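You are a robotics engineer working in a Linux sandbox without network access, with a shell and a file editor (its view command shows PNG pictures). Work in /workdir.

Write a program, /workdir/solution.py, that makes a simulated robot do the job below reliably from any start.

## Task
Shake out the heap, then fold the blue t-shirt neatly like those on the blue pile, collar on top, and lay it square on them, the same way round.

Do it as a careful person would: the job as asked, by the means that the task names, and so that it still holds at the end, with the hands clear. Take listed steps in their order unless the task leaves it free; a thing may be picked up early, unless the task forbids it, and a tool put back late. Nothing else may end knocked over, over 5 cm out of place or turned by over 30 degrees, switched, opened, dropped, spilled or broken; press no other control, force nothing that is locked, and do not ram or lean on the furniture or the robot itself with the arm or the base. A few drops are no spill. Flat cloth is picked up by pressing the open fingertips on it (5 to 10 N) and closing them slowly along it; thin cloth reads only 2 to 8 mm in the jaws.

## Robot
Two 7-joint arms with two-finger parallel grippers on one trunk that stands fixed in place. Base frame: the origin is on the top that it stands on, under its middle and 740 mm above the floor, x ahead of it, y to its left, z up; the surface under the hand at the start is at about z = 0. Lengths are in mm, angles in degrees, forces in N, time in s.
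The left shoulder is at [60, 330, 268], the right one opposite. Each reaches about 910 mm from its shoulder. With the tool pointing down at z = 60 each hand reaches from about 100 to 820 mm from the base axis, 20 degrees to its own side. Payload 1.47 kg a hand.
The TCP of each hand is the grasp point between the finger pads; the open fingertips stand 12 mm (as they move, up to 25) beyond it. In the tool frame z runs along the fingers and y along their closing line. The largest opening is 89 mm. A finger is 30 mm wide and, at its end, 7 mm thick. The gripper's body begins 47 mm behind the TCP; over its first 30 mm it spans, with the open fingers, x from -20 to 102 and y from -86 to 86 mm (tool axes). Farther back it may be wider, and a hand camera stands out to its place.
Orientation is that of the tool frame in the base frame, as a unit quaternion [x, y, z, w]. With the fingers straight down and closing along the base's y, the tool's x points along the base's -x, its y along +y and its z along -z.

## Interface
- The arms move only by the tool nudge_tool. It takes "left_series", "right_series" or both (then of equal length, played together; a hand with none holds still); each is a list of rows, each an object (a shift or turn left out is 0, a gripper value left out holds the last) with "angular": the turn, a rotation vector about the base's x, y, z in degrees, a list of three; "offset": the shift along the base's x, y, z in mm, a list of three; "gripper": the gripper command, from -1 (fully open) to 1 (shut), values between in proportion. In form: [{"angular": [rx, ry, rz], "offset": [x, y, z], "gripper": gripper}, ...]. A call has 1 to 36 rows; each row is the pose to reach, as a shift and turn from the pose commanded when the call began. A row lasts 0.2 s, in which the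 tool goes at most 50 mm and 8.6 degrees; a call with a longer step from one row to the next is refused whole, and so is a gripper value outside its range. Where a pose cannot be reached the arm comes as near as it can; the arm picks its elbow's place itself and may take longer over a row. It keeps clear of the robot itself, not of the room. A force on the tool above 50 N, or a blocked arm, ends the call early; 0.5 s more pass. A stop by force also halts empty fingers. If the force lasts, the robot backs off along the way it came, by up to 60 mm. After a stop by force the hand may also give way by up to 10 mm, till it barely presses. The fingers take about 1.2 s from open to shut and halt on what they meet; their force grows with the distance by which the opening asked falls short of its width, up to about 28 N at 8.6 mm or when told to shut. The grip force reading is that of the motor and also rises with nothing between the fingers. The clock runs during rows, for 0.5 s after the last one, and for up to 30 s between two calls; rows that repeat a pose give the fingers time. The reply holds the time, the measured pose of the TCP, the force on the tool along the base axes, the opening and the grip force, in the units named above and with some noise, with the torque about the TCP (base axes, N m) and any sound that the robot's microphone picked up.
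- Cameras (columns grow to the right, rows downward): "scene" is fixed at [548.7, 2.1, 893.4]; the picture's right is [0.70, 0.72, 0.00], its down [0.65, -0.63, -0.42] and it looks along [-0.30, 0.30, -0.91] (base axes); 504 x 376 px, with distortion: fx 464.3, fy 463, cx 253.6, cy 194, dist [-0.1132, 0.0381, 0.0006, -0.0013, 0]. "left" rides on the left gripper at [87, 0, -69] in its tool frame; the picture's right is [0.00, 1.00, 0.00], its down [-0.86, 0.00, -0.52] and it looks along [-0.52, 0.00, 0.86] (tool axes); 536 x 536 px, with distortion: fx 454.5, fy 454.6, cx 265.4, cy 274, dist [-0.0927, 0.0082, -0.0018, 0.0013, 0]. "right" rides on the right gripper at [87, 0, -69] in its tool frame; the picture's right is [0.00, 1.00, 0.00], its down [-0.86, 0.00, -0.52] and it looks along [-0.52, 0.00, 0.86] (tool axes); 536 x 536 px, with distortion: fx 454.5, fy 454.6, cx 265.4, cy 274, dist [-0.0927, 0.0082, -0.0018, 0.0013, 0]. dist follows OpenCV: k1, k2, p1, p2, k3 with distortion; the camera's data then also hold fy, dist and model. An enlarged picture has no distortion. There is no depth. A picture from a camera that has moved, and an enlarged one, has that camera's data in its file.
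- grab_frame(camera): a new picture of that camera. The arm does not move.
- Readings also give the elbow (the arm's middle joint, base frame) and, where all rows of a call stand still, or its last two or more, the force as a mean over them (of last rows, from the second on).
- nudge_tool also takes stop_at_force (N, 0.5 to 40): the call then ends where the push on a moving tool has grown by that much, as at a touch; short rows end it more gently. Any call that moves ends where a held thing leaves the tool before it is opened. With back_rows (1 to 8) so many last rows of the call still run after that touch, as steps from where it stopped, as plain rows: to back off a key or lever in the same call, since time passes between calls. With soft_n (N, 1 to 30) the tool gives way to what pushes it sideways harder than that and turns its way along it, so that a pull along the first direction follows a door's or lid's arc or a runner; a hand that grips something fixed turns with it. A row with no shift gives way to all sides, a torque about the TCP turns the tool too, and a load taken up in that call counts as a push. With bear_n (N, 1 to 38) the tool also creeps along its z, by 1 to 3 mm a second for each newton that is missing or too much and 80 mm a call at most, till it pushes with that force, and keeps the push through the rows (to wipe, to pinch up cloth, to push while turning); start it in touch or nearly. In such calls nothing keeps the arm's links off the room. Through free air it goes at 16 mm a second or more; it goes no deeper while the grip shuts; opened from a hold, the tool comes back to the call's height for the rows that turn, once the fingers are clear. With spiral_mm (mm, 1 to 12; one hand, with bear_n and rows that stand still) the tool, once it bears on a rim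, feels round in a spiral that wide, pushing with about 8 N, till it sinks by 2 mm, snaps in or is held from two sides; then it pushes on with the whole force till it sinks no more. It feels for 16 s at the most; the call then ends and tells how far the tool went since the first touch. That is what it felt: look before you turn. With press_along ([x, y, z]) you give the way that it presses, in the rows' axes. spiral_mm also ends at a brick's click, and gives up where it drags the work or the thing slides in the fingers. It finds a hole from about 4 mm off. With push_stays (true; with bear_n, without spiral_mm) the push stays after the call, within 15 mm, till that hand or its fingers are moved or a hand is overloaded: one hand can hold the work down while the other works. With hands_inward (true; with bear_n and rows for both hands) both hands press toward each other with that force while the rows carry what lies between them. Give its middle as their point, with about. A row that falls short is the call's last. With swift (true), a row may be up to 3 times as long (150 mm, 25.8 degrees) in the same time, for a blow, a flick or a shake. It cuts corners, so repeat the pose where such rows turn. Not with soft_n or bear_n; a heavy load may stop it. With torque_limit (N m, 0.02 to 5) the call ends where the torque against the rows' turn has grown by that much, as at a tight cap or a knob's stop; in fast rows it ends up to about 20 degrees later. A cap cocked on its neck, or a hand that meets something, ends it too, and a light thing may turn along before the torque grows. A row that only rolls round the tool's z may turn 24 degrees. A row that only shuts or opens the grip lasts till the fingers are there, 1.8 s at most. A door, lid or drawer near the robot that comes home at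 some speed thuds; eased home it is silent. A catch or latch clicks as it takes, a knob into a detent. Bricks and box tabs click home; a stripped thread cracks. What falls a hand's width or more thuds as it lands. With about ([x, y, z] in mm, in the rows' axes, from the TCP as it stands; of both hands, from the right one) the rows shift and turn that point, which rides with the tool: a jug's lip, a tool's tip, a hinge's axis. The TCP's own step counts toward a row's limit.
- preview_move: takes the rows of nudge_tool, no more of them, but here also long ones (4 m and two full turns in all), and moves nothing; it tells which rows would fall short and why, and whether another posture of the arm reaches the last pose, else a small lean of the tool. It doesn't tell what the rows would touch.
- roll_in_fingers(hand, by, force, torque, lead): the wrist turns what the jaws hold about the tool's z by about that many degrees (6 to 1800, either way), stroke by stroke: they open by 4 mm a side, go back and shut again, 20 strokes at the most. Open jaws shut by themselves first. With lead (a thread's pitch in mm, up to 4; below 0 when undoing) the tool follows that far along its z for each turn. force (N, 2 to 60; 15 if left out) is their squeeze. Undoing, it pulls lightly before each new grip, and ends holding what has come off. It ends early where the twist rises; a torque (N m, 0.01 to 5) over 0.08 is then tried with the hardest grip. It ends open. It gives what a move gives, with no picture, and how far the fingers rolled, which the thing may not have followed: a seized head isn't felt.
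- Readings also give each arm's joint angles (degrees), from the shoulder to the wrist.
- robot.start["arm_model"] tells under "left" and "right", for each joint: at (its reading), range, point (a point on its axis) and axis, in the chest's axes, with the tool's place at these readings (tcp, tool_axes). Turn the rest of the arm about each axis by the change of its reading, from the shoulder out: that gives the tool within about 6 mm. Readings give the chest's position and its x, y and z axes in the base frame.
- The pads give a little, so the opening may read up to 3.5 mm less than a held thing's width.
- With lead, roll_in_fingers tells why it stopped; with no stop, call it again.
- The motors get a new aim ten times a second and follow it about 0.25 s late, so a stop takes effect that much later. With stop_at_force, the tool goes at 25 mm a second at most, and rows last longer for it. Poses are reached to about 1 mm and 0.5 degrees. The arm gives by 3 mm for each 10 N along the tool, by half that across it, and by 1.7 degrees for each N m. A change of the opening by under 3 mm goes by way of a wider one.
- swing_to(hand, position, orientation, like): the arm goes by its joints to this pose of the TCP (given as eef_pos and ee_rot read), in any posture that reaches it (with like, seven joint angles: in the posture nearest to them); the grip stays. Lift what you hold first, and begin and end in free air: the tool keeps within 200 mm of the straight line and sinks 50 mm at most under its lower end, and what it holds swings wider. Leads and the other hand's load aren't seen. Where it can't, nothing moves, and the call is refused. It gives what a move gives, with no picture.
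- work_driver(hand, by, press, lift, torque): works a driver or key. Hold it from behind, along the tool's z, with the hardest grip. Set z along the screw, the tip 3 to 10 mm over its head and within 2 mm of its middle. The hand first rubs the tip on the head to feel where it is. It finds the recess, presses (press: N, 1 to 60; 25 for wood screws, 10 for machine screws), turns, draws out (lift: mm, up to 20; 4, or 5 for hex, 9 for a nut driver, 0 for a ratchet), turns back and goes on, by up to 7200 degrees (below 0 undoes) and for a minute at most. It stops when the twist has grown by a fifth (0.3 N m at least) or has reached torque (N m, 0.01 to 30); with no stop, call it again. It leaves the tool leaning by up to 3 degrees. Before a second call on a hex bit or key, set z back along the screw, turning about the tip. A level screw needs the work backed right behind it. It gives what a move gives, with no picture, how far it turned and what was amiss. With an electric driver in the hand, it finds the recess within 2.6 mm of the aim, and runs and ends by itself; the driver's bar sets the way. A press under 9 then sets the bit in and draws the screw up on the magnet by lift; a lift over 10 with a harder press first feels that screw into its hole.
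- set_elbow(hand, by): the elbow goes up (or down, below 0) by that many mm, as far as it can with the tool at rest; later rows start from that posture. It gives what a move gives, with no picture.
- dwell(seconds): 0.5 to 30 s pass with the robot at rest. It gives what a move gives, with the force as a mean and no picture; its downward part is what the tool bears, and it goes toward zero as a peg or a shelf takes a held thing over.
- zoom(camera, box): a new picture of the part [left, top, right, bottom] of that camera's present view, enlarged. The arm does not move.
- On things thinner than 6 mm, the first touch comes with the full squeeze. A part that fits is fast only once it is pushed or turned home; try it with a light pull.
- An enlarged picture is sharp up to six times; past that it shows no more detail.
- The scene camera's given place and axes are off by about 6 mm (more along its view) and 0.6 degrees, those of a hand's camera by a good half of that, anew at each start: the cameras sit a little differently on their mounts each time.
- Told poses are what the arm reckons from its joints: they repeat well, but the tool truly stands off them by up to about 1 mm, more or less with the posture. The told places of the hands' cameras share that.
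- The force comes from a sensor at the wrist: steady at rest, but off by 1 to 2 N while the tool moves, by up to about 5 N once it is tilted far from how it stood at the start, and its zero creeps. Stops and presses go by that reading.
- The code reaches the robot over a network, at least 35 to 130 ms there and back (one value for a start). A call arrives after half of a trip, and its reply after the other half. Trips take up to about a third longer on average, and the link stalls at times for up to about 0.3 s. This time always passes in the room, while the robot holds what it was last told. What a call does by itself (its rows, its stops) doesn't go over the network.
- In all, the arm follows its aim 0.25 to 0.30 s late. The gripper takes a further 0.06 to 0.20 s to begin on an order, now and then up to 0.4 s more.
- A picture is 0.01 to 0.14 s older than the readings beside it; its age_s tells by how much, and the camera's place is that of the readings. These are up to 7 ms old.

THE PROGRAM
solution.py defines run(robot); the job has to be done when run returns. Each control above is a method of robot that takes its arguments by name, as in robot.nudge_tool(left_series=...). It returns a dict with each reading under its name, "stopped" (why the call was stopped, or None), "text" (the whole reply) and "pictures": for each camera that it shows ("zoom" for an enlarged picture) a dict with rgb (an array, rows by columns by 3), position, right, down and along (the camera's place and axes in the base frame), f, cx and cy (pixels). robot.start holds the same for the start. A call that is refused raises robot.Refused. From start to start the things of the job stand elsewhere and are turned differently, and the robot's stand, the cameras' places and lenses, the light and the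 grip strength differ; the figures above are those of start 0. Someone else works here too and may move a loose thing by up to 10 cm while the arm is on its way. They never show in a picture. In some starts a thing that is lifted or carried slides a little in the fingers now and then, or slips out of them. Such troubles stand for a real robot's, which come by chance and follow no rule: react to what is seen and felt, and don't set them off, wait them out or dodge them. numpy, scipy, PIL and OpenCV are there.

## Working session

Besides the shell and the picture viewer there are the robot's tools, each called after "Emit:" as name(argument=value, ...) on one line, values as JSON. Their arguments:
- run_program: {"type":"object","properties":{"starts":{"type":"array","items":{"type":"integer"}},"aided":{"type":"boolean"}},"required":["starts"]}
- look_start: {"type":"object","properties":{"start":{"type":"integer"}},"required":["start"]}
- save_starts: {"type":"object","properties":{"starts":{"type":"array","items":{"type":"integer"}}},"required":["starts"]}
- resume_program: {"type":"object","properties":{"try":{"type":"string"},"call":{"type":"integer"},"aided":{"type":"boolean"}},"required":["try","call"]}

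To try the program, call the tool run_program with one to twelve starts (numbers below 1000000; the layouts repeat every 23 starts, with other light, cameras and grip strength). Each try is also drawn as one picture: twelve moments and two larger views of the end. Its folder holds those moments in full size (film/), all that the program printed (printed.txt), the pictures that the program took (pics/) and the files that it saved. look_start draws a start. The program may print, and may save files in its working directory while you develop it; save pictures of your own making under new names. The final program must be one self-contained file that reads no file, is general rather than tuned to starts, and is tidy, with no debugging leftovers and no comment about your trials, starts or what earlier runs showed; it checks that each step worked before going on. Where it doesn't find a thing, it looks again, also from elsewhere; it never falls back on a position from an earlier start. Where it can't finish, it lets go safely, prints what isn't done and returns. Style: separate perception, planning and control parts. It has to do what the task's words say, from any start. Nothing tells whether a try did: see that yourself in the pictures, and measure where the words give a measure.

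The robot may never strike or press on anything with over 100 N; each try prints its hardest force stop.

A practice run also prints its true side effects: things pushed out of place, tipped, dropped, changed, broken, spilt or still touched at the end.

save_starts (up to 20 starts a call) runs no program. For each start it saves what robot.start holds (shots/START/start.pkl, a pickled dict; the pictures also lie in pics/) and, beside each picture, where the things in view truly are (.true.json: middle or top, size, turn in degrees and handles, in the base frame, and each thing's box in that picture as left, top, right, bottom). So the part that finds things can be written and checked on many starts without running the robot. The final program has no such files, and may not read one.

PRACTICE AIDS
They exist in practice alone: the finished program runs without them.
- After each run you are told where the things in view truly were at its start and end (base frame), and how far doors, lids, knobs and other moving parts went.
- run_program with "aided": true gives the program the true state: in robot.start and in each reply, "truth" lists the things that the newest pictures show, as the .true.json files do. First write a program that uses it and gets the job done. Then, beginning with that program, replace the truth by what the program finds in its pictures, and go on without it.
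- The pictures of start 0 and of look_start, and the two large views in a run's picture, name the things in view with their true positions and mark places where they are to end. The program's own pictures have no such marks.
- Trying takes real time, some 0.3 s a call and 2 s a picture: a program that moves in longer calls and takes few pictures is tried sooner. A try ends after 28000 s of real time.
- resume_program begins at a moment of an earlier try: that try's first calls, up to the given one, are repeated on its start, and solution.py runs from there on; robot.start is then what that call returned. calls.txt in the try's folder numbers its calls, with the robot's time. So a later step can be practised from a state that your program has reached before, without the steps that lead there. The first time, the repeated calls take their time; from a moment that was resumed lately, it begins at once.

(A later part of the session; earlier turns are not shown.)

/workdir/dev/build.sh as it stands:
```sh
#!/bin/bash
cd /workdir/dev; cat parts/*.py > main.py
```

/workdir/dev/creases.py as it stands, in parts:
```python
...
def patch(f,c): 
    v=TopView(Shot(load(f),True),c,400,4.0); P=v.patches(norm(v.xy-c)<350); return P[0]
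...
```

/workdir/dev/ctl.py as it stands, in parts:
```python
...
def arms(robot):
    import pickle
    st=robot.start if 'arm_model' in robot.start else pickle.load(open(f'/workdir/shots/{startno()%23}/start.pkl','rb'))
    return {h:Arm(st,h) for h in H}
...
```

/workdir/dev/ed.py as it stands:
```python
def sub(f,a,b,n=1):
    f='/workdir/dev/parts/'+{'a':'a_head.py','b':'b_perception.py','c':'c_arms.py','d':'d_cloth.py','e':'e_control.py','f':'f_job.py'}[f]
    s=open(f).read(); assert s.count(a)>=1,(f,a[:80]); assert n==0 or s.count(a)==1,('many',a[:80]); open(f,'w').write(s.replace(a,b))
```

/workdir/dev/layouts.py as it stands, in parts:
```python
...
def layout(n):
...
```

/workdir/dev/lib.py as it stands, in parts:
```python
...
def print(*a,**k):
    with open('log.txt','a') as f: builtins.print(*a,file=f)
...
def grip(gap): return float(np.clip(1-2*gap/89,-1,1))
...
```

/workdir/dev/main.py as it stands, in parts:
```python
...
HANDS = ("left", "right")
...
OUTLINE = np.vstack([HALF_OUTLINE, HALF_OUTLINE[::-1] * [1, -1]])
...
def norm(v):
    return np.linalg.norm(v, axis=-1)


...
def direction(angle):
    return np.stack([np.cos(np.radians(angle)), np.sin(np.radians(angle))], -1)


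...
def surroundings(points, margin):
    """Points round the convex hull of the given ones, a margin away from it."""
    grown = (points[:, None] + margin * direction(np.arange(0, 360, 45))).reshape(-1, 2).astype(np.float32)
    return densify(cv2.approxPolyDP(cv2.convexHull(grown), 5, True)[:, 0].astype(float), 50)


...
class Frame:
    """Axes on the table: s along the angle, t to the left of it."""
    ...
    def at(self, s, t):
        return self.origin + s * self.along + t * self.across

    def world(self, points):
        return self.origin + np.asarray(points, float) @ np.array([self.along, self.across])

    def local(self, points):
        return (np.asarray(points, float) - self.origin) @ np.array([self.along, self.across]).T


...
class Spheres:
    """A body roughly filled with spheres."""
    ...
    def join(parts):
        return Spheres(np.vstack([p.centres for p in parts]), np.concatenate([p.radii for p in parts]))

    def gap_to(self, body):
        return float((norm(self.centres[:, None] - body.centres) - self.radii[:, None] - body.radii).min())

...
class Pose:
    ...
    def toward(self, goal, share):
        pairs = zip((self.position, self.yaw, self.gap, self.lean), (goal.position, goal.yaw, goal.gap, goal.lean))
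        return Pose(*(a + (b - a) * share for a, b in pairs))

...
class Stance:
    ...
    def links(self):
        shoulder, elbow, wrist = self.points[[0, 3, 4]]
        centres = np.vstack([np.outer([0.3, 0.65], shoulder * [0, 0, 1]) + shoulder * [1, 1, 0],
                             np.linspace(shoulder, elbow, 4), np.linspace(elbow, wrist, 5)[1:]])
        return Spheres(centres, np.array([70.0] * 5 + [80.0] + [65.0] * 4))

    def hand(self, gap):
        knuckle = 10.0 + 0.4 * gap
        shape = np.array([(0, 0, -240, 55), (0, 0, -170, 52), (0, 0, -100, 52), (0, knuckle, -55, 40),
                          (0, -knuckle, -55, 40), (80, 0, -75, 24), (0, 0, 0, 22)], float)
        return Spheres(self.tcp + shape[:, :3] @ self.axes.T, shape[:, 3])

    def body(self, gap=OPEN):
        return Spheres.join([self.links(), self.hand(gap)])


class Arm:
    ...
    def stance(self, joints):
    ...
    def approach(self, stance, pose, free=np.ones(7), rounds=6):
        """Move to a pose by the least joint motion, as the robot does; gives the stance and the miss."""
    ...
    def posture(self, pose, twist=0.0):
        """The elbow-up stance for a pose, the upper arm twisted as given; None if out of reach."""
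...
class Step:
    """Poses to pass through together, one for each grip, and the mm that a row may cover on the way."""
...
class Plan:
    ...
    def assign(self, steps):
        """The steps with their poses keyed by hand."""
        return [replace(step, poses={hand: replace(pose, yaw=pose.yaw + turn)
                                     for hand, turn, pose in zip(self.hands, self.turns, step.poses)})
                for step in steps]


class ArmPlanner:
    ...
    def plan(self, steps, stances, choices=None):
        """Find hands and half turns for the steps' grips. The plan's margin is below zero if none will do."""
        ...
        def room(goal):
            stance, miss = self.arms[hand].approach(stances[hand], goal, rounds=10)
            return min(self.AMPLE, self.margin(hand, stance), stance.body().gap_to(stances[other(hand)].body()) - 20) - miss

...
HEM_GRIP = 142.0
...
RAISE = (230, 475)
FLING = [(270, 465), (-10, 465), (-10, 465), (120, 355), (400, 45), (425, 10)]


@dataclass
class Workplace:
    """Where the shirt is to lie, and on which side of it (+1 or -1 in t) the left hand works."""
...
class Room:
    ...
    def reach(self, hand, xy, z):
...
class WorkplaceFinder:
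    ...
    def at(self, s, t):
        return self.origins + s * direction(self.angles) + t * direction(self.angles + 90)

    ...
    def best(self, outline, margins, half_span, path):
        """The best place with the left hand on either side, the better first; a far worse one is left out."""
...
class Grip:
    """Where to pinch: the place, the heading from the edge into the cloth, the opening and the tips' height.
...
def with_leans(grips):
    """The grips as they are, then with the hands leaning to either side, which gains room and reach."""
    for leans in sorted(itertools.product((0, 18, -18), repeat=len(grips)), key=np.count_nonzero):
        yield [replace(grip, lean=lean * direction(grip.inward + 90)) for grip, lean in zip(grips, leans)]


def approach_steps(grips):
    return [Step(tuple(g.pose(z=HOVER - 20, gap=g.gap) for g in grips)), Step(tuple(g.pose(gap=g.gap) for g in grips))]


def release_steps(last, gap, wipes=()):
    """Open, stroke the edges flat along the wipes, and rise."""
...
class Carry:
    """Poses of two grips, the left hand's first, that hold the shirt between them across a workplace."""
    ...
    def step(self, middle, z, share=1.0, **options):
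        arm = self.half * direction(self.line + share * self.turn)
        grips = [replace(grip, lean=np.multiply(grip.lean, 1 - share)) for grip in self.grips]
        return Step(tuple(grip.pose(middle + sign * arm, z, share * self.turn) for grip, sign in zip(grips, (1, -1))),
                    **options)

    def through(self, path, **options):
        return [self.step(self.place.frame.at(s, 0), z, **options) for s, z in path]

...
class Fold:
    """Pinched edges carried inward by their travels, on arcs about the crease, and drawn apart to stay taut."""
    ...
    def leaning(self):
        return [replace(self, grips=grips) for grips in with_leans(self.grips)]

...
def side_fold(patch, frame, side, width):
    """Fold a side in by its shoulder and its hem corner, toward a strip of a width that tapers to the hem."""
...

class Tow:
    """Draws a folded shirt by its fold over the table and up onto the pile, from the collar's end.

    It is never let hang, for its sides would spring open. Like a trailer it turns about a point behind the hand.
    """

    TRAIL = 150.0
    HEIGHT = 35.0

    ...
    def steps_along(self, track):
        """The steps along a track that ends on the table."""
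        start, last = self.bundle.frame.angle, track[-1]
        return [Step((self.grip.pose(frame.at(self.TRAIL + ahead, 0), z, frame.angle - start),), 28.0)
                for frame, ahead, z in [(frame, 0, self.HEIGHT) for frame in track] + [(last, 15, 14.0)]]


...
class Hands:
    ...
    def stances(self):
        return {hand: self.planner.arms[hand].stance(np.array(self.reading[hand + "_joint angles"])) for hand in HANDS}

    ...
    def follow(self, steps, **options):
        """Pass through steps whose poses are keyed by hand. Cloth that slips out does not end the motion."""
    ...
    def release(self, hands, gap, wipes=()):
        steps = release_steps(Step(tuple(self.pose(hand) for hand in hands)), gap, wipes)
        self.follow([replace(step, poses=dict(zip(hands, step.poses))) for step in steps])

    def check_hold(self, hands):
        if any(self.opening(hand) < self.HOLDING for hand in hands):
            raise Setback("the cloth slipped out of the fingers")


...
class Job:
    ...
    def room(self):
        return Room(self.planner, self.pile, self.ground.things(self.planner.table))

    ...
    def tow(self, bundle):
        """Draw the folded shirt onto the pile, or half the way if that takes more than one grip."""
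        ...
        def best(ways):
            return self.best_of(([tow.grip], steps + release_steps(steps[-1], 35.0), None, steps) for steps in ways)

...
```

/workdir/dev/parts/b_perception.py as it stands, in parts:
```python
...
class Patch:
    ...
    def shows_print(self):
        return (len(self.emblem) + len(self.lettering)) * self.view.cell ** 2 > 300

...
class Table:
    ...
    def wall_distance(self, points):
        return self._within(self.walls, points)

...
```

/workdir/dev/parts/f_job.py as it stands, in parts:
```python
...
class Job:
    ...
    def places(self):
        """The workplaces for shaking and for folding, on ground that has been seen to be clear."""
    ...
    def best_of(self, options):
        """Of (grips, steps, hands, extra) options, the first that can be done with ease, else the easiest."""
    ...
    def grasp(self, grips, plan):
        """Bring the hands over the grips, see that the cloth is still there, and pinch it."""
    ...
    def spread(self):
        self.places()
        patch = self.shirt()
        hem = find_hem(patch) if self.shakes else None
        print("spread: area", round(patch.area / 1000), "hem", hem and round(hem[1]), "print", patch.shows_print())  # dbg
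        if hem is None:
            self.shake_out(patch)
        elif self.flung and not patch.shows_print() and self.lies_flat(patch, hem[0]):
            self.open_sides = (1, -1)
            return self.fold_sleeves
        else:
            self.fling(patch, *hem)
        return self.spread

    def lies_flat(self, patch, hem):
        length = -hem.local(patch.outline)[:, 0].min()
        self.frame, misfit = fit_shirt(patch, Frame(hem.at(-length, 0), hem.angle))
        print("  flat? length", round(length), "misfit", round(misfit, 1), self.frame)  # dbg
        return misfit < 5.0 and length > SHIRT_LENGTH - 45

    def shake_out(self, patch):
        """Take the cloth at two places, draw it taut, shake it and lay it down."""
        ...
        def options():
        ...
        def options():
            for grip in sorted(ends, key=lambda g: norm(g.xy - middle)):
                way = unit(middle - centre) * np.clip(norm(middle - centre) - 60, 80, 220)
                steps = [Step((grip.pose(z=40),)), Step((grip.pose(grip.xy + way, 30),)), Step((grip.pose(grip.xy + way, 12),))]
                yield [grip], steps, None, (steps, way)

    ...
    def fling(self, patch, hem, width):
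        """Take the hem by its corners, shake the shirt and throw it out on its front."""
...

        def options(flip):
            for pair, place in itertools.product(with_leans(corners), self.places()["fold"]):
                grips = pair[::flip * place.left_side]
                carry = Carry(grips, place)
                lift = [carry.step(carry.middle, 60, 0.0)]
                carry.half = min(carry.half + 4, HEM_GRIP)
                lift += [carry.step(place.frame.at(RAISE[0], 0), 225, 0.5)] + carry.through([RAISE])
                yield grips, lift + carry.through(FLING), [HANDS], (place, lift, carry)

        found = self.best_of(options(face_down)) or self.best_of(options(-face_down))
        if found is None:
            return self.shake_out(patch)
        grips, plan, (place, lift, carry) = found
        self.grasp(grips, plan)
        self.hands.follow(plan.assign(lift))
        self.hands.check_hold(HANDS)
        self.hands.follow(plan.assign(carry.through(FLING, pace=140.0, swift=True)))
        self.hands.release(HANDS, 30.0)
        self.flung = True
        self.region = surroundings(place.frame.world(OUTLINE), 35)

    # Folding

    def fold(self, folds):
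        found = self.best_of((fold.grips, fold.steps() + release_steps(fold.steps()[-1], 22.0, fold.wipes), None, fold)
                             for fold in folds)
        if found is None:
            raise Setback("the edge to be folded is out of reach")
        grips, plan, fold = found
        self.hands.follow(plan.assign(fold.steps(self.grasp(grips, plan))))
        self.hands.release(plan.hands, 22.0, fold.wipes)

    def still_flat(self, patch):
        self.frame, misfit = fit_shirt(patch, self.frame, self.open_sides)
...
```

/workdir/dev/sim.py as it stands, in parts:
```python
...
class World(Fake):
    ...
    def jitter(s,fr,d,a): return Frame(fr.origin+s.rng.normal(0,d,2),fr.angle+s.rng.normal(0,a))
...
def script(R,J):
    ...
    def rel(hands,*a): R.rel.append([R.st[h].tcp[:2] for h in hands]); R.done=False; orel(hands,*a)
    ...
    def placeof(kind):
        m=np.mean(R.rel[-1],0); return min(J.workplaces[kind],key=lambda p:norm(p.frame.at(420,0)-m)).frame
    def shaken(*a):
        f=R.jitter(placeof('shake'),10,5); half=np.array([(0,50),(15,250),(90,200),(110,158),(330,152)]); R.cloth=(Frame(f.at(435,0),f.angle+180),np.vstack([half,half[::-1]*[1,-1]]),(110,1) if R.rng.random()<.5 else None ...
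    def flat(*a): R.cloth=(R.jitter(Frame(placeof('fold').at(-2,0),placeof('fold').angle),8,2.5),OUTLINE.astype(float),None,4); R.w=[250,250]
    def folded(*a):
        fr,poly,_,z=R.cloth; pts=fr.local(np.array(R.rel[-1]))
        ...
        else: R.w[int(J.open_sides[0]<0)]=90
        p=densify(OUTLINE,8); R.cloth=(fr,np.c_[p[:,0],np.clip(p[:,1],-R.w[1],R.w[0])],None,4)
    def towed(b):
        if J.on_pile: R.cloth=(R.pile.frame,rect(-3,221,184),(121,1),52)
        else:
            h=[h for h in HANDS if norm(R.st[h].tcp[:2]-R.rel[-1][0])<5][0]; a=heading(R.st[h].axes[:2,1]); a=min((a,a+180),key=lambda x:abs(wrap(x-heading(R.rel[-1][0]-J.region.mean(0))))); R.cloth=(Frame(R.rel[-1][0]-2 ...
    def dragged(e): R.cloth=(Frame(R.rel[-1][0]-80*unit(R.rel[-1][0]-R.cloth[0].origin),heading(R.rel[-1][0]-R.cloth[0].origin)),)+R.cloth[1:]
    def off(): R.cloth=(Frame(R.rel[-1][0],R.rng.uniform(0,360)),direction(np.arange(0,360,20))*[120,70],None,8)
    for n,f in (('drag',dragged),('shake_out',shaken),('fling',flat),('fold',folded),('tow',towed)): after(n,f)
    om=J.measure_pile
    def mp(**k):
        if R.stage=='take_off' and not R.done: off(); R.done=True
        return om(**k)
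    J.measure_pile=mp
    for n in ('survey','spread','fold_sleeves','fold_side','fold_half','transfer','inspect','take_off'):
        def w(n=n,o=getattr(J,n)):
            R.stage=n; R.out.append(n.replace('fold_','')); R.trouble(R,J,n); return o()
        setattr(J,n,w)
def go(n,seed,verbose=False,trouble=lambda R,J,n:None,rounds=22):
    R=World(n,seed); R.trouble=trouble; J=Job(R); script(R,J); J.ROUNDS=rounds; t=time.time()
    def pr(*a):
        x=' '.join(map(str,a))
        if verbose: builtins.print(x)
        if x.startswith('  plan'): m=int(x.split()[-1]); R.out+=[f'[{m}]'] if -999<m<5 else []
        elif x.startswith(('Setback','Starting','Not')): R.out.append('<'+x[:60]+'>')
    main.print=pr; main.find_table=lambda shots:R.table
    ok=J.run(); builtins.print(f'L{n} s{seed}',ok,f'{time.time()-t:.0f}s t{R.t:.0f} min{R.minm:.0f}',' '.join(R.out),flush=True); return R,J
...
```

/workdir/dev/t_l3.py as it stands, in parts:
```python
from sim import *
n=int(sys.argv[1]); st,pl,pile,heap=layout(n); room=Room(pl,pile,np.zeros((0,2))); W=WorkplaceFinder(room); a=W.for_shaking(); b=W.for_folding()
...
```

```bash
cd /workdir/dev; cat > t_l3c.py <<'E'
from sim import *
main.print=lambda *a:None
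st,pl,pile,heap=layout(3)
S={h:pl.arms[h].stance(np.array(st[h+'_joint angles'])) for h in HANDS}
def terms(self,hand,stance,gap):
    arm, tool = self.arms[hand], stance.hand(gap)
    elbow, wrist = stance.points[[3, 4]]
    sp = np.minimum(stance.joints - arm.limits[:, 0], arm.limits[:, 1] - stance.joints)
    column = Spheres(stance.links().centres[:3], np.full(3, 70.0))
    return {f'j{sp.argmin()}':4 * (sp.min() - 4),'stretch': arm.upper_arm + arm.forearm - 6 - norm(wrist - arm.shoulder),'wall':(self.table.wall_distance(np.array([elbow[:2], wrist[:2]])) - [145, 125]).min(),'mast':stance.body(gap).gap_to(MAST) - 15,'column':tool.gap_to(column) - 25}
def why(stepss,ch=None):
    p,steps=max(((pl.plan(s,S,ch),s) for s in stepss),key=lambda x:x[0].margin)
    if not p.hands: return 'none'
    cur=dict(zip(p.hands,p.stances)); worst={}
    for k,s in enumerate(p.assign(steps)):
        for h,pose in s.poses.items():
            cur[h],_=pl.arms[h].approach(cur[h],pose,rounds=30)
            for n,v in terms(pl,h,cur[h],pose.gap).items(): worst[h[0]+n]=min(worst.get(h[0]+n,(999,0)),(round(v),k))
        if len(cur)==2: worst['pair']=min(worst.get('pair',(999,0)),(round(cur['left'].body(30).gap_to(cur['right'].body(30))-15),k))
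    return round(p.margin),p.hands,{k:v for k,v in worst.items() if v[0]<12}
for fr in(Frame(np.array([249,-253.]),60),Frame(np.array([245,-277.]),52.5)):
    g=[Grip(fr.at(425,k*142),fr.angle+180) for k in(1,-1)]; c=Carry(g,Workplace(fr,1,0,None))
    print('fling',why([c.through([RAISE]+FLING)],[HANDS]))
    f=Fold([Grip(fr.at(s,150),fr.angle-90) for s in(110,420)],[113,106],12.); print('side',why(approach_steps(x.grips)+x.steps() for x in f.leaning()))
print(pl.arms['right'].limits)
E
python3 t_l3c.py; grep -h ">> table" ../runs/03[459]*/log.txt | sort | uniq -c | sort -k4 | head -50
```

```text
fling (-18, ('left', 'right'), {'lstretch': (-5, 2), 'lmast': (-2, 2), 'rstretch': (7, 1), 'rwall': (-16, 2), 'pair': (-13, 2)})
side (-12, ('right', 'left'), {'rwall': (-12, 0)})
fling (-14, ('left', 'right'), {'lstretch': (-5, 2), 'lmast': (11, 2), 'rwall': (-12, 2), 'pair': (-10, 2), 'lj3': (-413, 6)})
side (-23, ('right', 'left'), {'rwall': (-23, 0)})
[[-175.  175.]
 [-116.  118.]
 [-175.  175.]
 [  -3.  181.]
 [-175.  175.]
 [ -95.  178.]
 [-175.  175.]]
      1 >> table [(0, 750), (-180, 54), (90, 732), (-89, 1500)] 1
      1 >> table [(0, 750), (180, 48), (90, 750), (-90, 1500)] 1
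      1 >> table [(0, 762), (-180, 1500), (90, 750), (-89, 1500)] 1
      1 >> table [(44, 468), (-136, 336), (134, 576), (-47, 846)] 1
      1 >> table [(44, 654), (-136, 1500), (134, 234), (-45, 546)] 1
      1 >> table [(44, 654), (-136, 1500), (134, 246), (-45, 552)] 1
      1 >> table [(44, 750), (-136, 1500), (134, 246), (-45, 546)] 1
      1 >> table [(44, 954), (-136, 1500), (134, 252), (-45, 546)] 2
      1 >> table [(45, 654), (-135, 1500), (135, 252), (-45, 552)] 1
      1 >> table [(45, 744), (-135, 1500), (135, 240), (-45, 552)] 1
      1 >> table [(45, 744), (-135, 1500), (135, 246), (-45, 546)] 1
      1 >> table [(45, 750), (-135, 1500), (135, 240), (-45, 552)] 1
      1 >> table [(45, 750), (-135, 1500), (135, 246), (-45, 546)] 1
      1 >> table [(45, 750), (-135, 1500), (135, 246), (-45, 558)] 1
      1 >> table [(45, 750), (-135, 1500), (135, 252), (-45, 552)] 1
      1 >> table [(45, 750), (-135, 348), (135, 258), (-45, 546)] 1
      1 >> table [(45, 756), (-135, 1500), (135, 252), (-45, 552)] 1
      1 >> table [(45, 756), (-135, 492), (135, 252), (-45, 546)] 1
      1 >> table [(45, 846), (-135, 1500), (135, 246), (-45, 552)] 1
      1 >> table [(45, 846), (-135, 1500), (135, 252), (-45, 552)] 1
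      1 >> table [(45, 852), (-135, 1500), (135, 252), (-45, 540)] 1
      3 >> table [(45, 852), (-135, 1500), (135, 252), (-45, 546)] 1
      2 >> table [(45, 852), (-135, 1500), (135, 252), (-45, 552)] 1
      1 >> table [(45, 852), (-135, 1500), (135, 258), (-45, 558)] 1
      1 >> table [(45, 852), (-135, 1500), (135, 270), (-45, 552)] 1
      2 >> table [(45, 954), (-135, 1500), (135, 252), (-45, 546)] 1
      1 >> table [(46, 750), (-135, 1500), (136, 240), (-44, 552)] 1
      1 >> table [(46, 750), (-135, 1500), (136, 246), (-44, 546)] 1
      2 >> table [(46, 750), (-135, 1500), (136, 246), (-44, 552)] 1
      1 >> table [(46, 750), (-135, 1500), (136, 246), (-44, 558)] 1
      1 >> table [(46, 768), (-135, 1500), (136, 240), (-44, 546)] 1
      1 >> table [(46, 846), (-135, 1500), (136, 246), (-44, 552)] 1
```

```bash
cd /workdir/dev; cat > /tmp/e.py <<'E'
import sys; sys.path.insert(0,'/workdir/dev')
from ed import sub
sub('c','- [145, 125]).min()','- [128, 118]).min()')
sub('d','''FLING = [(270, 465), (-10, 465), (-10, 465), (120, 355), (400, 45), (425, 10)]
''','''FLING = [(270, 465), (-10, 465), (-10, 465), (120, 355), (400, 45), (425, 10)]
SHORT_FLING = [(330, 465), (70, 465), (70, 465), (140, 345), (400, 45), (425, 10)]
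''')
sub('d','''class Tow:''','''def turning_steps(grips):
    """Lift a flat shirt by grips at one side and lay it down in the same place on its other face."""
    return [Step(tuple(grip.pose(grip.xy + ahead * direction(grip.inward), z) for grip in grips))
            for ahead, z in ((0, 60), (190, 430), (70, 345), (340, 35), (360, 10))]


class Tow:''')
s=open('parts/f_job.py').read()
a=s.index('        def options(flip):'); b=s.index('    # Folding')
s=s[:a]+'''        def options(flip):
            for pair, path, place in itertools.product(with_leans(corners), (FLING, SHORT_FLING), self.places()["fold"]):
                carry = Carry(pair[::flip * place.left_side], place)
                lift = [carry.step(carry.middle, 60, 0.0)]
                carry.half = min(carry.half + 4, HEM_GRIP)
                lift += [carry.step(place.frame.at(RAISE[0], 0), 225, 0.5)] + carry.through([RAISE])
                throw = carry.through(path, pace=140.0, swift=True)
                yield carry.grips, lift + throw, [HANDS], (place, lift, throw)

        found = self.best_of(options(face_down)) or self.best_of(options(-face_down))
        if found is None:
            return self.shake_out(patch)
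        grips, plan, (place, lift, throw) = found
        self.grasp(grips, plan)
        self.hands.follow(plan.assign(lift))
        self.hands.check_hold(HANDS)
        self.hands.follow(plan.assign(throw))
        self.hands.release(HANDS, 30.0)
        self.flung = True
        self.region = surroundings(place.frame.world(OUTLINE), 35)

    def turn_over(self, patch):
        folds = [fold for side in (1, -1) for fold in side_fold(patch, self.frame, side, self.pile.width).leaning()]
        found = self.best_of((fold.grips, turning_steps(fold.grips), None, None) for fold in folds)
        if found is None:
            return self.shake_out(patch)
        grips, plan, _ = found
        self.grasp(grips, plan)
        self.flung = False
        self.hands.follow(plan.assign(turning_steps(grips)))
        self.hands.release(plan.hands, 30.0)

'''+s[b:]
open('parts/f_job.py','w').write(s)
sub('f','''        elif self.flung and not patch.shows_print() and self.lies_flat(patch, hem[0]):
            self.open_sides = (1, -1)
            return self.fold_sleeves
        else:
            self.fling(patch, *hem)
        return self.spread
''','''        elif not (self.flung and self.lies_flat(patch, hem[0])):
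            self.fling(patch, *hem)
        elif patch.shows_print():
            self.turn_over(patch)
        else:
            self.open_sides = (1, -1)
            return self.fold_sleeves
        return self.spread
''')
s=open('sim.py').read()
s=s.replace("""    def flat(*a): R.cloth=(R.jitter(Frame(placeof('fold').at(-2,0),placeof('fold').angle),8,2.5),OUTLINE.astype(float),None,4); R.w=[250,250]
""","""    def flat(patch,hem,w):
        ls=min(J.workplaces['fold'],key=lambda p:norm(p.frame.at(420,0)-np.mean(R.rel[-1],0))).left_side; down=np.sign(hem.local(R.took)[1])==(-1 if R.cloth[2] else 1)*ls
        R.cloth=(R.jitter(Frame(placeof('fold').at(-2,0),placeof('fold').angle),8,2.5),OUTLINE.astype(float),None if down else (122,1),4); R.w=[250,250]; R.out.append('FLING')
    def over(*a): R.cloth=(R.jitter(R.cloth[0],15,5),R.cloth[1],None,4); R.out.append('OVER')
    op=J.hands.pinch
    def pinch(g): R.took=R.st['left'].tcp[:2]; op(g)
    J.hands.pinch=pinch
""").replace("('fling',flat),","('fling',flat),('turn_over',over),").replace("if R.rng.random()<.5 else None,4)","if R.rng.random()<.5 else None,4); R.out.append('SHAKE'+'ud'[not R.cloth[2]])")
s=s.replace("if x.startswith('  plan'): m=int(x.split()[-1]); R.out+=[f'[{m}]'] if -999<m<5 else []\n        elif","if")
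s=s.replace("    main.print=pr;","    ob=J.best_of\n    def bo(o):\n        b=ob(o); R.out+=['[none]'] if b is None else [f'[{b[1].margin:.0f}]'] if b[1].margin<5 else []; return b\n    J.best_of=bo; main.print=pr;")
open('sim.py','w').write(s)
E
python3 /tmp/e.py; ./build.sh; (python3 sim.py 1 3 0 1 2 4 5 6 7 8 9 10 > /tmp/s1.txt 2>&1 & python3 sim.py 0 3 11 12 13 14 15 16 17 18 19 20 21 22 > /tmp/s2.txt 2>&1; wait); cut -c1-420 /tmp/s1.txt /tmp/s2.txt
```

```text
L3 s1 False 214s t509 min2 survey spread [none] spread SHAKEd spread [none] [none] SHAKEu spread [none] [none] SHAKEd spread [none] [none] SHAKEu spread [none] [none] SHAKEu spread [none] [none] SHAKEd spread [none] [none] SHAKEu spread [none] [none] SHAKEd spread [none] [none] SHAKEu spread [none] [none] SHAKEd spread [none] [none] SHAKEd spread [none] [none] SHAKEu spread [none] [none] SHAKEu spread [none] [none] S
L0 s1 True 21s t206 min7 survey spread SHAKEd spread [none] FLING spread OVER spread FLING spread sleeves sleeves side side half transfer inspect
L1 s1 True 18s t209 min6 survey spread SHAKEd spread [none] FLING spread OVER spread FLING spread sleeves sleeves side side half transfer inspect
L2 s1 True 23s t209 min6 survey spread SHAKEd spread [none] FLING spread OVER spread FLING spread sleeves sleeves side side half transfer inspect
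L4 s1 True 23s t210 min7 survey spread SHAKEd spread [none] FLING spread OVER spread FLING spread sleeves sleeves side side half transfer inspect
L5 s1 False 67s t315 min9 survey spread [none] spread SHAKEd spread [none] FLING spread OVER spread FLING spread sleeves sleeves side side half transfer [none] [none] <Setback: the pile is out of reach> transfer [none] [none] <Setback: the pile is out of reach> transfer [none] [none] <Setback: the pile is out of reach> <Starting over: the last step failed three times.> spread SHAKEu spread FLING spread sleeves sleeve
L6 s1 True 23s t209 min6 survey spread SHAKEd spread [none] FLING spread OVER spread FLING spread sleeves sleeves side side half transfer inspect
L7 s1 True 21s t213 min13 survey spread SHAKEd spread [none] FLING spread OVER spread FLING spread sleeves sleeves side side half transfer inspect
L8 s1 True 22s t213 min13 survey spread SHAKEd spread [none] FLING spread OVER spread FLING spread sleeves sleeves side side half transfer inspect
L9 s1 True 19s t208 min6 survey spread SHAKEd spread [none] FLING spread OVER spread FLING spread sleeves sleeves side side half transfer inspect
L10 s1 True 22s t208 min6 survey spread SHAKEd spread [none] FLING spread OVER spread FLING spread sleeves sleeves side side half transfer inspect
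L3 s0 False 211s t516 min2 survey spread [none] spread SHAKEu spread [none] [none] SHAKEd spread [none] [none] SHAKEu spread [none] [none] SHAKEu spread [none] [none] SHAKEu spread [none] [none] SHAKEd spread [none] [none] SHAKEd spread [none] [none] SHAKEu spread [none] [none] SHAKEu spread [none] [none] SHAKEu spread [none] [none] SHAKEu spread [none] [none] SHAKEd spread [none] [none] SHAKEu spread [none] [none] S
L11 s0 True 17s t170 min19 survey spread SHAKEu spread FLING spread sleeves sleeves side side half transfer inspect
L12 s0 True 11s t173 min14 survey spread SHAKEu spread FLING spread sleeves sleeves side side half transfer inspect
L13 s0 True 14s t170 min18 survey spread SHAKEu spread FLING spread sleeves sleeves side side half transfer inspect
L14 s0 True 16s t168 min18 survey spread SHAKEu spread FLING spread sleeves sleeves side side half transfer inspect
L15 s0 True 15s t174 min14 survey spread SHAKEu spread FLING spread sleeves sleeves side side half transfer inspect
L16 s0 True 15s t169 min18 survey spread SHAKEu spread FLING spread sleeves sleeves side side half transfer inspect
L17 s0 True 18s t178 min19 survey spread [none] spread SHAKEu spread FLING spread sleeves sleeves side side half transfer inspect
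L18 s0 True 15s t175 min14 survey spread SHAKEu spread FLING spread sleeves sleeves side side half transfer inspect
L19 s0 True 18s t165 min15 survey spread SHAKEu spread FLING spread sleeves sleeves side side half transfer inspect
L20 s0 True 21s t175 min4 survey spread SHAKEu spread [5] FLING spread sleeves sleeves side side half transfer inspect
L21 s0 True 16s t169 min18 survey spread SHAKEu spread FLING spread sleeves sleeves side side half transfer inspect
L22 s0 True 17s t167 min15 survey spread SHAKEu spread FLING spread sleeves sleeves side side half transfer inspect
```

```bash
cd /workdir/dev; python3 t_l3.py 5; cp ../view/a.png ../view/b.png; cat > t_why.py <<'E'
from sim import *
def terms(self,hand,stance,gap):
    arm, tool = self.arms[hand], stance.hand(gap)
    elbow, wrist = stance.points[[3, 4]]
    sp = np.minimum(stance.joints - arm.limits[:, 0], arm.limits[:, 1] - stance.joints)
    column = Spheres(stance.links().centres[:3], np.full(3, 70.0))
    return {f'j{sp.argmin()}':4 * (sp.min() - 4),'stretch': arm.upper_arm + arm.forearm - 6 - norm(wrist - arm.shoulder),'wall':(self.table.wall_distance(np.array([elbow[:2], wrist[:2]])) - [128, 118]).min(),'mast':stance.body(gap).gap_to(MAST) - 15,'column':tool.gap_to(column) - 25}
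def why(pl,steps,hands):
    out=[]
    for i,h in enumerate(hands):
        for turn in(0,180):
            P=[replace(s.poses[i],yaw=s.poses[i].yaw+turn) for s in steps]; st=pl.arms[h].posture(P[0]); worst={}
            if st is None: out.append(f'{h[0]}{turn} unreachable {P[0].position.round()}'); continue
            for k,(a,b) in enumerate(zip(P[:1]+P,P)):
                for f in np.linspace(0,1,6)[1:]: st,miss=pl.arms[h].approach(st,a.toward(b,f))
                for n,v in {**terms(pl,h,st,b.gap),'miss':15-5*miss}.items(): worst[n]=min(worst.get(n,(999,0)),(round(v),k,b.position.round().astype(int).tolist()))
            out.append(f'{h[0]}{turn} '+str({k:v for k,v in worst.items() if v[0]<8}))
    return out
ob=Job.best_of; cnt=[0]
def bo(self,options):
    options=list(options); b=ob(self,options)
    if b is None:
        cnt[0]+=1
        if cnt[0]>int(sys.argv[3]):
            print('--- none',len(options),[round(max(-999,self.planner.plan(approach_steps(o[0])+o[1],self.hands.stances(),o[2]).margin)) for o in options])
            for o in options[:int(sys.argv[4])]:
                print([g.xy.round().tolist() for g in o[0]])
                for hands in o[2] or [('left',),('right',)]: print('   ','\n    '.join(why(self.planner,approach_steps(o[0])+o[1],hands)))
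            if cnt[0]>int(sys.argv[3])+1: sys.exit()
    return b
Job.best_of=bo
go(int(sys.argv[2]),int(sys.argv[1]))
E
python3 t_why.py 1 5 2 3; python3 t_why.py 1 3 1 2
```

```text
--- none 8 [-24, -24, -24, -24, -24, -24, -24, -24]
[[394.0, -73.0]]
    l0 {'j6': (-929, 24, [519, 620, 59])}
    l180 {'j3': (4, 38, [18, 527, 78]), 'column': (4, 38, [18, 527, 78]), 'j6': (-209, 24, [519, 620, 59])}
    r0 {'stretch': (-4, 16, [485, 272, 59]), 'mast': (-52, 39, [18, 527, 78]), 'miss': (-1955, 27, [454, 688, 59])}
    r180 {'stretch': (6, 16, [485, 272, 59]), 'mast': (-45, 39, [18, 527, 78]), 'miss': (-1980, 27, [454, 688, 59]), 'j6': (-323, 20, [526, 458, 59])}
[[394.0, -73.0]]
    l0 {'j6': (-951, 24, [474, 636, 59])}
    l180 {'j3': (4, 37, [18, 527, 78]), 'column': (4, 37, [18, 527, 78]), 'j6': (-231, 24, [474, 636, 59])}
    r0 {'stretch': (-6, 17, [457, 325, 59]), 'mast': (-52, 38, [18, 527, 78]), 'miss': (-1896, 27, [410, 702, 59])}
    r180 {'stretch': (-6, 17, [457, 325, 59]), 'mast': (-52, 38, [18, 527, 78]), 'miss': (-1905, 27, [410, 702, 59]), 'j6': (-321, 20, [481, 467, 59])}
[[394.0, -73.0]]
    l0 {'j6': (-928, 23, [477, 634, 59])}
    l180 {'j3': (2, 36, [18, 527, 78]), 'column': (4, 36, [18, 527, 78]), 'j6': (-208, 23, [477, 634, 59])}
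    r0 {'stretch': (-6, 15, [471, 284, 59]), 'mast': (-52, 37, [18, 527, 78]), 'miss': (-1884, 26, [410, 697, 59])}
    r180 {'stretch': (-6, 15, [471, 284, 59]), 'mast': (-52, 37, [18, 527, 78]), 'miss': (-1873, 26, [410, 697, 59]), 'j6': (-308, 19, [495, 471, 59])}
--- none 8 [-24, -24, -24, -24, -24, -24, -24, -24]
[[394.0, -73.0]]
    l0 {'j6': (-861, 19, [513, 380, 38])}
    l180 {'j6': (-141, 19, [513, 380, 38])}
    r0 {'stretch': (-4, 16, [485, 272, 59]), 'miss': (-654, 21, [513, 380, 165])}
    r180 {'stretch': (6, 16, [485, 272, 59]), 'miss': (-705, 21, [513, 380, 165]), 'j6': (-322, 19, [513, 380, 38])}
[[394.0, -73.0]]
    l0 {'j6': (-817, 18, [460, 340, 38])}
    l180 {'j6': (-97, 18, [460, 340, 38])}
    r0 {'stretch': (-6, 17, [457, 325, 59]), 'miss': (-335, 20, [460, 340, 165])}
    r180 {'stretch': (-6, 17, [457, 325, 59]), 'miss': (-335, 20, [460, 340, 165]), 'j6': (-310, 18, [460, 340, 38])}
[[394.0, -73.0]]
    l0 {'j6': (-841, 18, [488, 392, 38])}
    l180 {'j6': (-121, 18, [488, 392, 38])}
    r0 {'stretch': (-6, 15, [471, 284, 59]), 'miss': (-630, 20, [488, 392, 165])}
    r180 {'stretch': (-6, 15, [471, 284, 59]), 'miss': (-628, 20, [488, 392, 165]), 'j6': (-304, 18, [488, 392, 38])}
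--- none 18 [-43, -999, -35, -999, -51, -999, -43, -999, -43, -999, -35, -999, -51, -999, -35, -999, -51, -999]
[[433.0, -111.0], [541.0, -353.0]]
    l0 {'j3': (-409, 10, [395, 144, 34]), 'stretch': (-6, 6, [130, -201, 489]), 'miss': (-38, 6, [130, -201, 489])}
    l180 {'j6': (-231, 6, [130, -201, 489]), 'stretch': (-6, 6, [130, -201, 489]), 'miss': (-39, 6, [130, -201, 489]), 'j3': (-408, 9, [380, 124, 69])}
    r0 {'wall': (-41, 6, [347, -367, 489])}
    r180 {'wall': (-41, 6, [347, -367, 489])}
[[433.0, -111.0], [541.0, -353.0]]
    l0 {}
    l180 {'j6': (-199, 6, [179, -138, 489])}
    r0 {'j3': (-266, 8, [438, -248, 369]), 'stretch': (-6, 5, [554, -98, 489]), 'miss': (-74, 5, [554, -98, 489])}
    r180 {'stretch': (-6, 5, [554, -98, 489]), 'miss': (-74, 5, [554, -98, 489]), 'j3': (-266, 8, [438, -248, 369])}
--- none 18 [-999, -999, -999, -999, -999, -999, -999, -999, -999, -999, -999, -999, -999, -999, -999, -999, -999, -999]
[[541.0, -353.0], [433.0, -111.0]]
    l0 unreachable [ 541. -353.  169.]
    l180 unreachable [ 541. -353.  169.]
    r0 {'wall': (-141, 3, [278, -179, 249])}
    r180 {'wall': (-141, 3, [278, -179, 249]), 'j6': (-580, 9, [596, -42, 69])}
[[541.0, -353.0], [433.0, -111.0]]
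    l0 unreachable [ 541. -353.  169.]
    l180 unreachable [ 541. -353.  169.]
    r0 {'j3': (-262, 8, [438, -248, 369]), 'stretch': (-6, 5, [554, -98, 489]), 'wall': (-141, 3, [278, -179, 249]), 'miss': (-121, 5, [554, -98, 489])}
    r180 {'stretch': (-6, 5, [554, -98, 489]), 'wall': (-141, 3, [278, -179, 249]), 'miss': (-121, 5, [554, -98, 489]), 'j6': (-550, 4, [493, -177, 499])}
```

View /workdir/view/b.png

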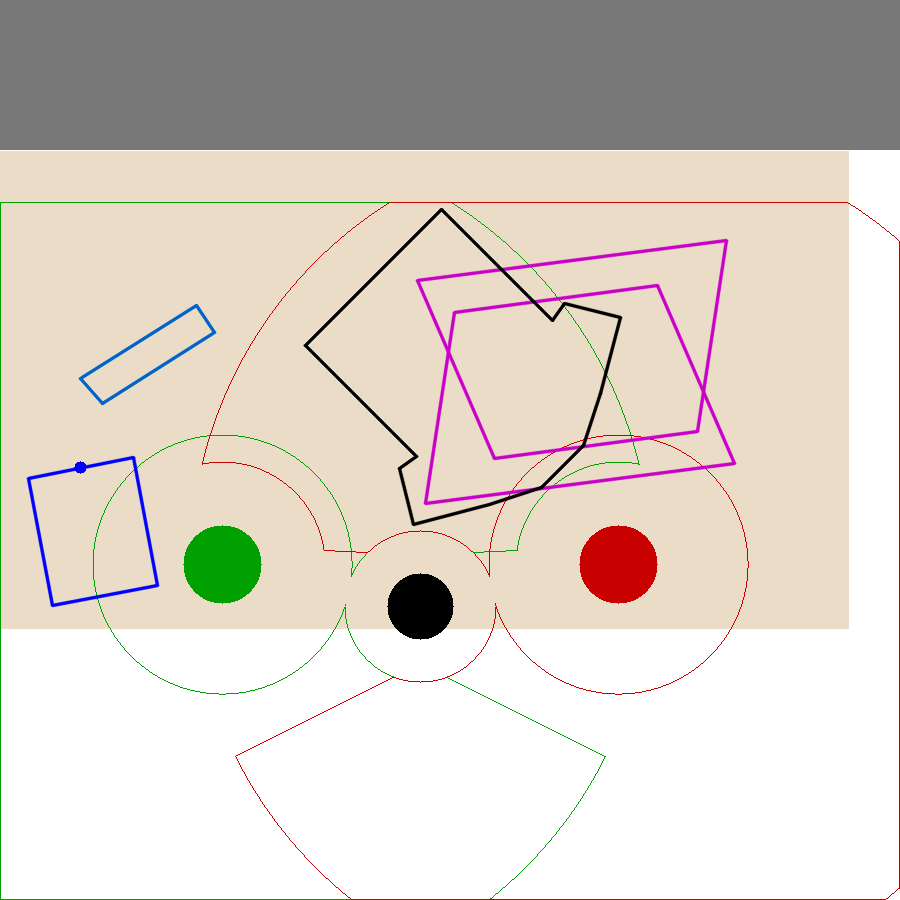

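```bash
cd /workdir/dev; cat > /tmp/e.py <<'E'
import sys; sys.path.insert(0,'/workdir/dev')
from ed import sub
sub('d','SHORT_FLING = [(330, 465), (70, 465), (70, 465), (140, 345),','SHORT_FLING = [(270, 465), (70, 465), (70, 465), (140, 345),')
sub('c','for twist in (0, -15, 15, -30, 30):','for twist in (0, -15, 15, -30, 30, -45, 45):')
sub('f','''        found = whole or best(tow.steps_along(track[:len(track) // 2]) for track in tracks if len(track) > 8)
''','''        found = whole or best(tow.steps_along(track[:len(track) // parts])
                              for parts in (2, 3, 5) for track in tracks if len(track) > 3 * parts)
''')
sub('f','or half the way if that','or a part of the way if that')
sub('d','''        margins = [self.room.reach(self.room.pile_hand, self.at(225, 0), 0),
''','''        to_pile = self.room.pile.frame.at(-150, 0) - self.at(225, 0)
        facing_pile = -(to_pile * direction(self.angles)).sum(-1) / np.maximum(norm(to_pile), 150)
        margins = [self.room.reach(self.room.pile_hand, self.at(225, 0), 0), 30 + 25 * facing_pile,
''')
E
python3 /tmp/e.py; ./build.sh; python3 layouts.py | cut -c1-150 | sed -n '1,7p'; (timeout 200 python3 t_why.py 1 3 1 4 > /tmp/s1.txt & python3 sim.py 1 5; python3 sim.py 2 5;python3 sim.py 3 5; wait); cat /tmp/s1.txt | head -30
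```

```text
0 2.3 sep 435 pile [535, 651] | [367, 601] -38 m30 | [368, 118] 158 m-6 | [325, 560] -45 m7
1 2.3 sep 384 pile [588, 630] | [367, 573] -38 m23 | [396, 118] 158 m16 | [325, 560] -45 m14
2 2.4 sep 499 pile [633, 612] | [339, 573] -38 m25 | [410, 132] 158 m10 | [325, 560] -45 m14
3 2.2 sep 417 pile [288, -44] | [ 586. -195.] -158 m15 | [  94. -385.] 22 m-7 | [ 245. -277.] 52 m-23
4 2.7 sep 406 pile [666, 628] | [338, 595] -30 m27 | [507, 188] 165 m22 | [325, 560] -45 m14
5 4.9 sep 453 pile [466, 855] | [ 139. -309.] 8 m67 | [ 621. -211.] -172 m31 | [223. 237.] -45 m14
6 2.6 sep 343 pile [596, 638] | [381, 587] -38 m23 | [396, 118] 158 m15 | [325, 560] -45 m14
L5 s1 True 35s t244 min6 survey spread [none] spread SHAKEd spread [none] FLING spread OVER spread FLING spread sleeves sleeves side side half transfer inspect
L5 s2 True 19s t202 min7 survey spread [none] spread SHAKEu spread FLING spread sleeves sleeves side side half transfer inspect
L5 s3 True 37s t247 min7 survey spread [none] spread SHAKEd spread [none] FLING spread OVER spread FLING spread sleeves sleeves side side half transfer inspect
--- none 9 [-80, -85, -107, -70, -8, -82, -136, -8, -8]
[[201.0, -93.0], [397.0, 147.0]]
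    l0 {}
    l180 {}
    r0 {'wall': (-105, 0, [201, -93, 169])}
    r180 {'j6': (-84, 10, [299, -173, 51]), 'wall': (-105, 0, [201, -93, 169])}
[[201.0, -93.0], [397.0, 147.0]]
    l0 {}
    l180 {}
    r0 {'wall': (-105, 0, [201, -93, 169])}
    r180 {'j6': (-84, 10, [299, -173, 51]), 'wall': (-105, 0, [201, -93, 169])}
[[201.0, -93.0], [397.0, 147.0]]
    l0 {}
    l180 {}
    r0 {'wall': (-105, 0, [201, -93, 169])}
    r180 {'j6': (-84, 10, [299, -173, 51]), 'wall': (-105, 0, [201, -93, 169])}
[[201.0, -93.0], [397.0, 147.0]]
    l0 {}
    l180 {}
    r0 {'j3': (-29, 2, [212, -112, 51]), 'wall': (-187, 0, [196, -99, 168])}
    r180 {'j3': (-29, 2, [212, -112, 51]), 'wall': (-187, 0, [196, -99, 168]), 'j6': (-99, 10, [294, -179, 50])}
--- none 9 [-79, -85, -107, -70, -8, -82, -136, -8, -8]
[[201.0, -93.0], [397.0, 147.0]]
    l0 {}
    l180 {}
    r0 {'wall': (-105, 0, [201, -93, 169])}
    r180 {'j6': (-84, 10, [298, -173, 51]), 'wall': (-105, 0, [201, -93, 169])}
[[201.0, -93.0], [397.0, 147.0]]
    l0 {}
    l180 {}
```

```bash
cd /workdir/dev; cat > /tmp/e.py <<'E'
import sys; sys.path.insert(0,'/workdir/dev')
from ed import sub
sub('f','def best_of(self, options):','def best_of(self, options, least=-8.0):')
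sub('f','if plan.margin > -8 and','if plan.margin > least and')
sub('f','''        found = self.best_of((fold.grips, fold.steps() + release_steps(fold.steps()[-1], 22.0, fold.wipes), None, fold)
                             for fold in folds)''','''        found = self.best_of(((fold.grips, fold.steps() + release_steps(fold.steps()[-1], 22.0, fold.wipes), None, fold)
                              for fold in folds), least=-16.0)''')
E
python3 /tmp/e.py; ./build.sh; sed -i 's/rounds=22/rounds=18/' sim.py; (for s in 0 2; do python3 sim.py $s 3; done > /tmp/s1.txt &  for s in 1 3; do python3 sim.py $s 3; done; wait); cat /tmp/s1.txt
```

```text
Traceback (most recent call last):
  File "/workdir/dev/sim.py", line 91, in <module>
    for n in [int(x) for x in sys.argv[2:] if x!='-v'] or range(23): go(n,seed,v)
                                                                     ~~^^^^^^^^^^
  File "/workdir/dev/sim.py", line 88, in go
    ok=J.run(); builtins.print(f'L{n} s{seed}',ok,f'{time.time()-t:.0f}s t{R.t:.0f} min{R.minm:.0f}',' '.join(R.out),flush=True); return R,J
  File "/workdir/dev/main.py", line 1330, in run
    stage, setbacks = stage(), 0
                      ~~~~~^^
  File "/workdir/dev/sim.py", line 76, in w
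    R.stage=n; R.out.append(n.replace('fold_','')); R.trouble(R,J,n); return o()
                                                                             ~^^
  File "/workdir/dev/main.py", line 1664, in fold_sleeves
    self.fold(folds + [leaning for fold in folds[-1:] for leaning in fold.leaning()])
    ~~~~~~~~~^^^^^^^^^^^^^^^^^^^^^^^^^^^^^^^^^^^^^^^^^^^^^^^^^^^^^^^^^^^^^^^^^^^^^^^^
  File "/workdir/dev/sim.py", line 37, in g
    n=len(R.rel); r=o(*a)
                    ~^^^^
  File "/workdir/dev/main.py", line 1644, in fold
    found = self.best_of(((fold.grips, fold.steps() + release_steps(fold.steps()[-1], 22.0, fold.wipes), None, fold)
                          for fold in folds), least=-16.0)
TypeError: go.<locals>.bo() got an unexpected keyword argument 'least'
Traceback (most recent call last):
  File "/workdir/dev/sim.py", line 91, in <module>
    for n in [int(x) for x in sys.argv[2:] if x!='-v'] or range(23): go(n,seed,v)
                                                                     ~~^^^^^^^^^^
  File "/workdir/dev/sim.py", line 88, in go
    ok=J.run(); builtins.print(f'L{n} s{seed}',ok,f'{time.time()-t:.0f}s t{R.t:.0f} min{R.minm:.0f}',' '.join(R.out),flush=True); return R,J
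  File "/workdir/dev/main.py", line 1330, in run
    stage, setbacks = stage(), 0
                      ~~~~~^^
  File "/workdir/dev/sim.py", line 76, in w
    R.stage=n; R.out.append(n.replace('fold_','')); R.trouble(R,J,n); return o()
                                                                             ~^^
  File "/workdir/dev/main.py", line 1664, in fold_sleeves
    self.fold(folds + [leaning for fold in folds[-1:] for leaning in fold.leaning()])
    ~~~~~~~~~^^^^^^^^^^^^^^^^^^^^^^^^^^^^^^^^^^^^^^^^^^^^^^^^^^^^^^^^^^^^^^^^^^^^^^^^
  File "/workdir/dev/sim.py", line 37, in g
    n=len(R.rel); r=o(*a)
                    ~^^^^
  File "/workdir/dev/main.py", line 1644, in fold
    found = self.best_of(((fold.grips, fold.steps() + release_steps(fold.steps()[-1], 22.0, fold.wipes), None, fold)
TypeError: go.<locals>.bo() got an unexpected keyword argument 'least'
Traceback (most recent call last):
  File "/workdir/dev/sim.py", line 91, in <module>
    for n in [int(x) for x in sys.argv[2:] if x!='-v'] or range(23): go(n,seed,v)
                                                                     ~~^^^^^^^^^^
  File "/workdir/dev/sim.py", line 88, in go
    ok=J.run(); builtins.print(f'L{n} s{seed}',ok,f'{time.time()-t:.0f}s t{R.t:.0f} min{R.minm:.0f}',' '.join(R.out),flush=True); return R,J
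  File "/workdir/dev/main.py", line 1330, in run
    stage, setbacks = stage(), 0
                      ~~~~~^^
  File "/workdir/dev/sim.py", line 76, in w
    R.stage=n; R.out.append(n.replace('fold_','')); R.trouble(R,J,n); return o()
                                                                             ~^^
  File "/workdir/dev/main.py", line 1664, in fold_sleeves
    self.fold(folds + [leaning for fold in folds[-1:] for leaning in fold.leaning()])
    ~~~~~~~~~^^^^^^^^^^^^^^^^^^^^^^^^^^^^^^^^^^^^^^^^^^^^^^^^^^^^^^^^^^^^^^^^^^^^^^^^
  File "/workdir/dev/sim.py", line 37, in g
    n=len(R.rel); r=o(*a)
                    ~^^^^
  File "/workdir/dev/main.py", line 1644, in fold
    found = self.best_of(((fold.grips, fold.steps() + release_steps(fold.steps()[-1], 22.0, fold.wipes), None, fold)
TypeError: go.<locals>.bo() got an unexpected keyword argument 'least'
Traceback (most recent call last):
  File "/workdir/dev/sim.py", line 91, in <module>
    for n in [int(x) for x in sys.argv[2:] if x!='-v'] or range(23): go(n,seed,v)
                                                                     ~~^^^^^^^^^^
  File "/workdir/dev/sim.py", line 88, in go
    ok=J.run(); builtins.print(f'L{n} s{seed}',ok,f'{time.time()-t:.0f}s t{R.t:.0f} min{R.minm:.0f}',' '.join(R.out),flush=True); return R,J
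  File "/workdir/dev/main.py", line 1330, in run
    stage, setbacks = stage(), 0
                      ~~~~~^^
  File "/workdir/dev/sim.py", line 76, in w
    R.stage=n; R.out.append(n.replace('fold_','')); R.trouble(R,J,n); return o()
                                                                             ~^^
  File "/workdir/dev/main.py", line 1664, in fold_sleeves
    self.fold(folds + [leaning for fold in folds[-1:] for leaning in fold.leaning()])
    ~~~~~~~~~^^^^^^^^^^^^^^^^^^^^^^^^^^^^^^^^^^^^^^^^^^^^^^^^^^^^^^^^^^^^^^^^^^^^^^^^
  File "/workdir/dev/sim.py", line 37, in g
    n=len(R.rel); r=o(*a)
                    ~^^^^
  File "/workdir/dev/main.py", line 1644, in fold
    found = self.best_of(((fold.grips, fold.steps() + release_steps(fold.steps()[-1], 22.0, fold.wipes), None, fold)
TypeError: go.<locals>.bo() got an unexpected keyword argument 'least'
```

```bash
cd /workdir/dev; sed -i 's/def bo(o):/def bo(o,**k):/; s/b=ob(o);/b=ob(o,**k);/' sim.py; sed -i 's/def bo(self,options):/def bo(self,options,**k):/; s/b=ob(self,options)/b=ob(self,options,**k)/' t_why.py;  (for s in 0 2; do python3 sim.py $s 3; done > /tmp/s1.txt 2>&1 &  for s in 1 3; do python3 sim.py $s 3; done 2>&1 | cut -c1-900; wait); cut -c1-900 /tmp/s1.txt
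```

```text
L3 s1 False 45s t130 min-8 survey spread [none] spread SHAKEd spread FLING spread sleeves sleeves sleeves side [-8] side <Setback: the arms have no free way to the next step> side <Setback: the arms have no free way to the next step> side <Setback: the arms have no free way to the next step> <Starting over: the last step failed three times.> spread <Setback: the arms have no free way to the next step> spread <Setback: the arms have no free way to the next step> spread <Setback: the arms have no free way to the next step> <Starting over: the last step failed three times.> spread <Setback: the arms have no free way to the next step> spread <Setback: the arms have no free way to the next step> spread <Setback: the arms have no free way to the next step> <Starting over: the last step failed three times.>
L3 s3 False 30s t182 min3 survey spread [none] spread SHAKEd spread FLING spread FLING spread sleeves sleeves [5] sleeves side [none] <Setback: the edge to be folded is out of reach> side [none] <Setback: the edge to be folded is out of reach> side [none] <Setback: the edge to be folded is out of reach> <Starting over: the last step failed three times.> spread FLING spread sleeves sleeves sleeves side [none] <Setback: the edge to be folded is out of reach>
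L3 s0 False 47s t226 min-56 survey spread [none] spread SHAKEu spread [none] FLING spread OVER spread FLING spread FLING spread FLING spread sleeves sleeves sleeves side [none] <Setback: the edge to be folded is out of reach> side [none] <Setback: the edge to be folded is out of reach> side [none] <Setback: the edge to be folded is out of reach> <Starting over: the last step failed three times.> spread FLING spread sleeves
L3 s2 False 38s t170 min-21 survey spread [none] spread SHAKEu spread [none] FLING spread OVER spread FLING spread sleeves sleeves sleeves side [-14] side <Setback: the arms have no free way to the next step> side <Setback: the arms have no free way to the next step> side <Setback: the arms have no free way to the next step> <Starting over: the last step failed three times.> spread <Setback: the arms have no free way to the next step> spread <Setback: the arms have no free way to the next step> spread <Setback: the arms have no free way to the next step> <Starting over: the last step failed three times.> spread <Setback: the arms have no free way to the next step>
```

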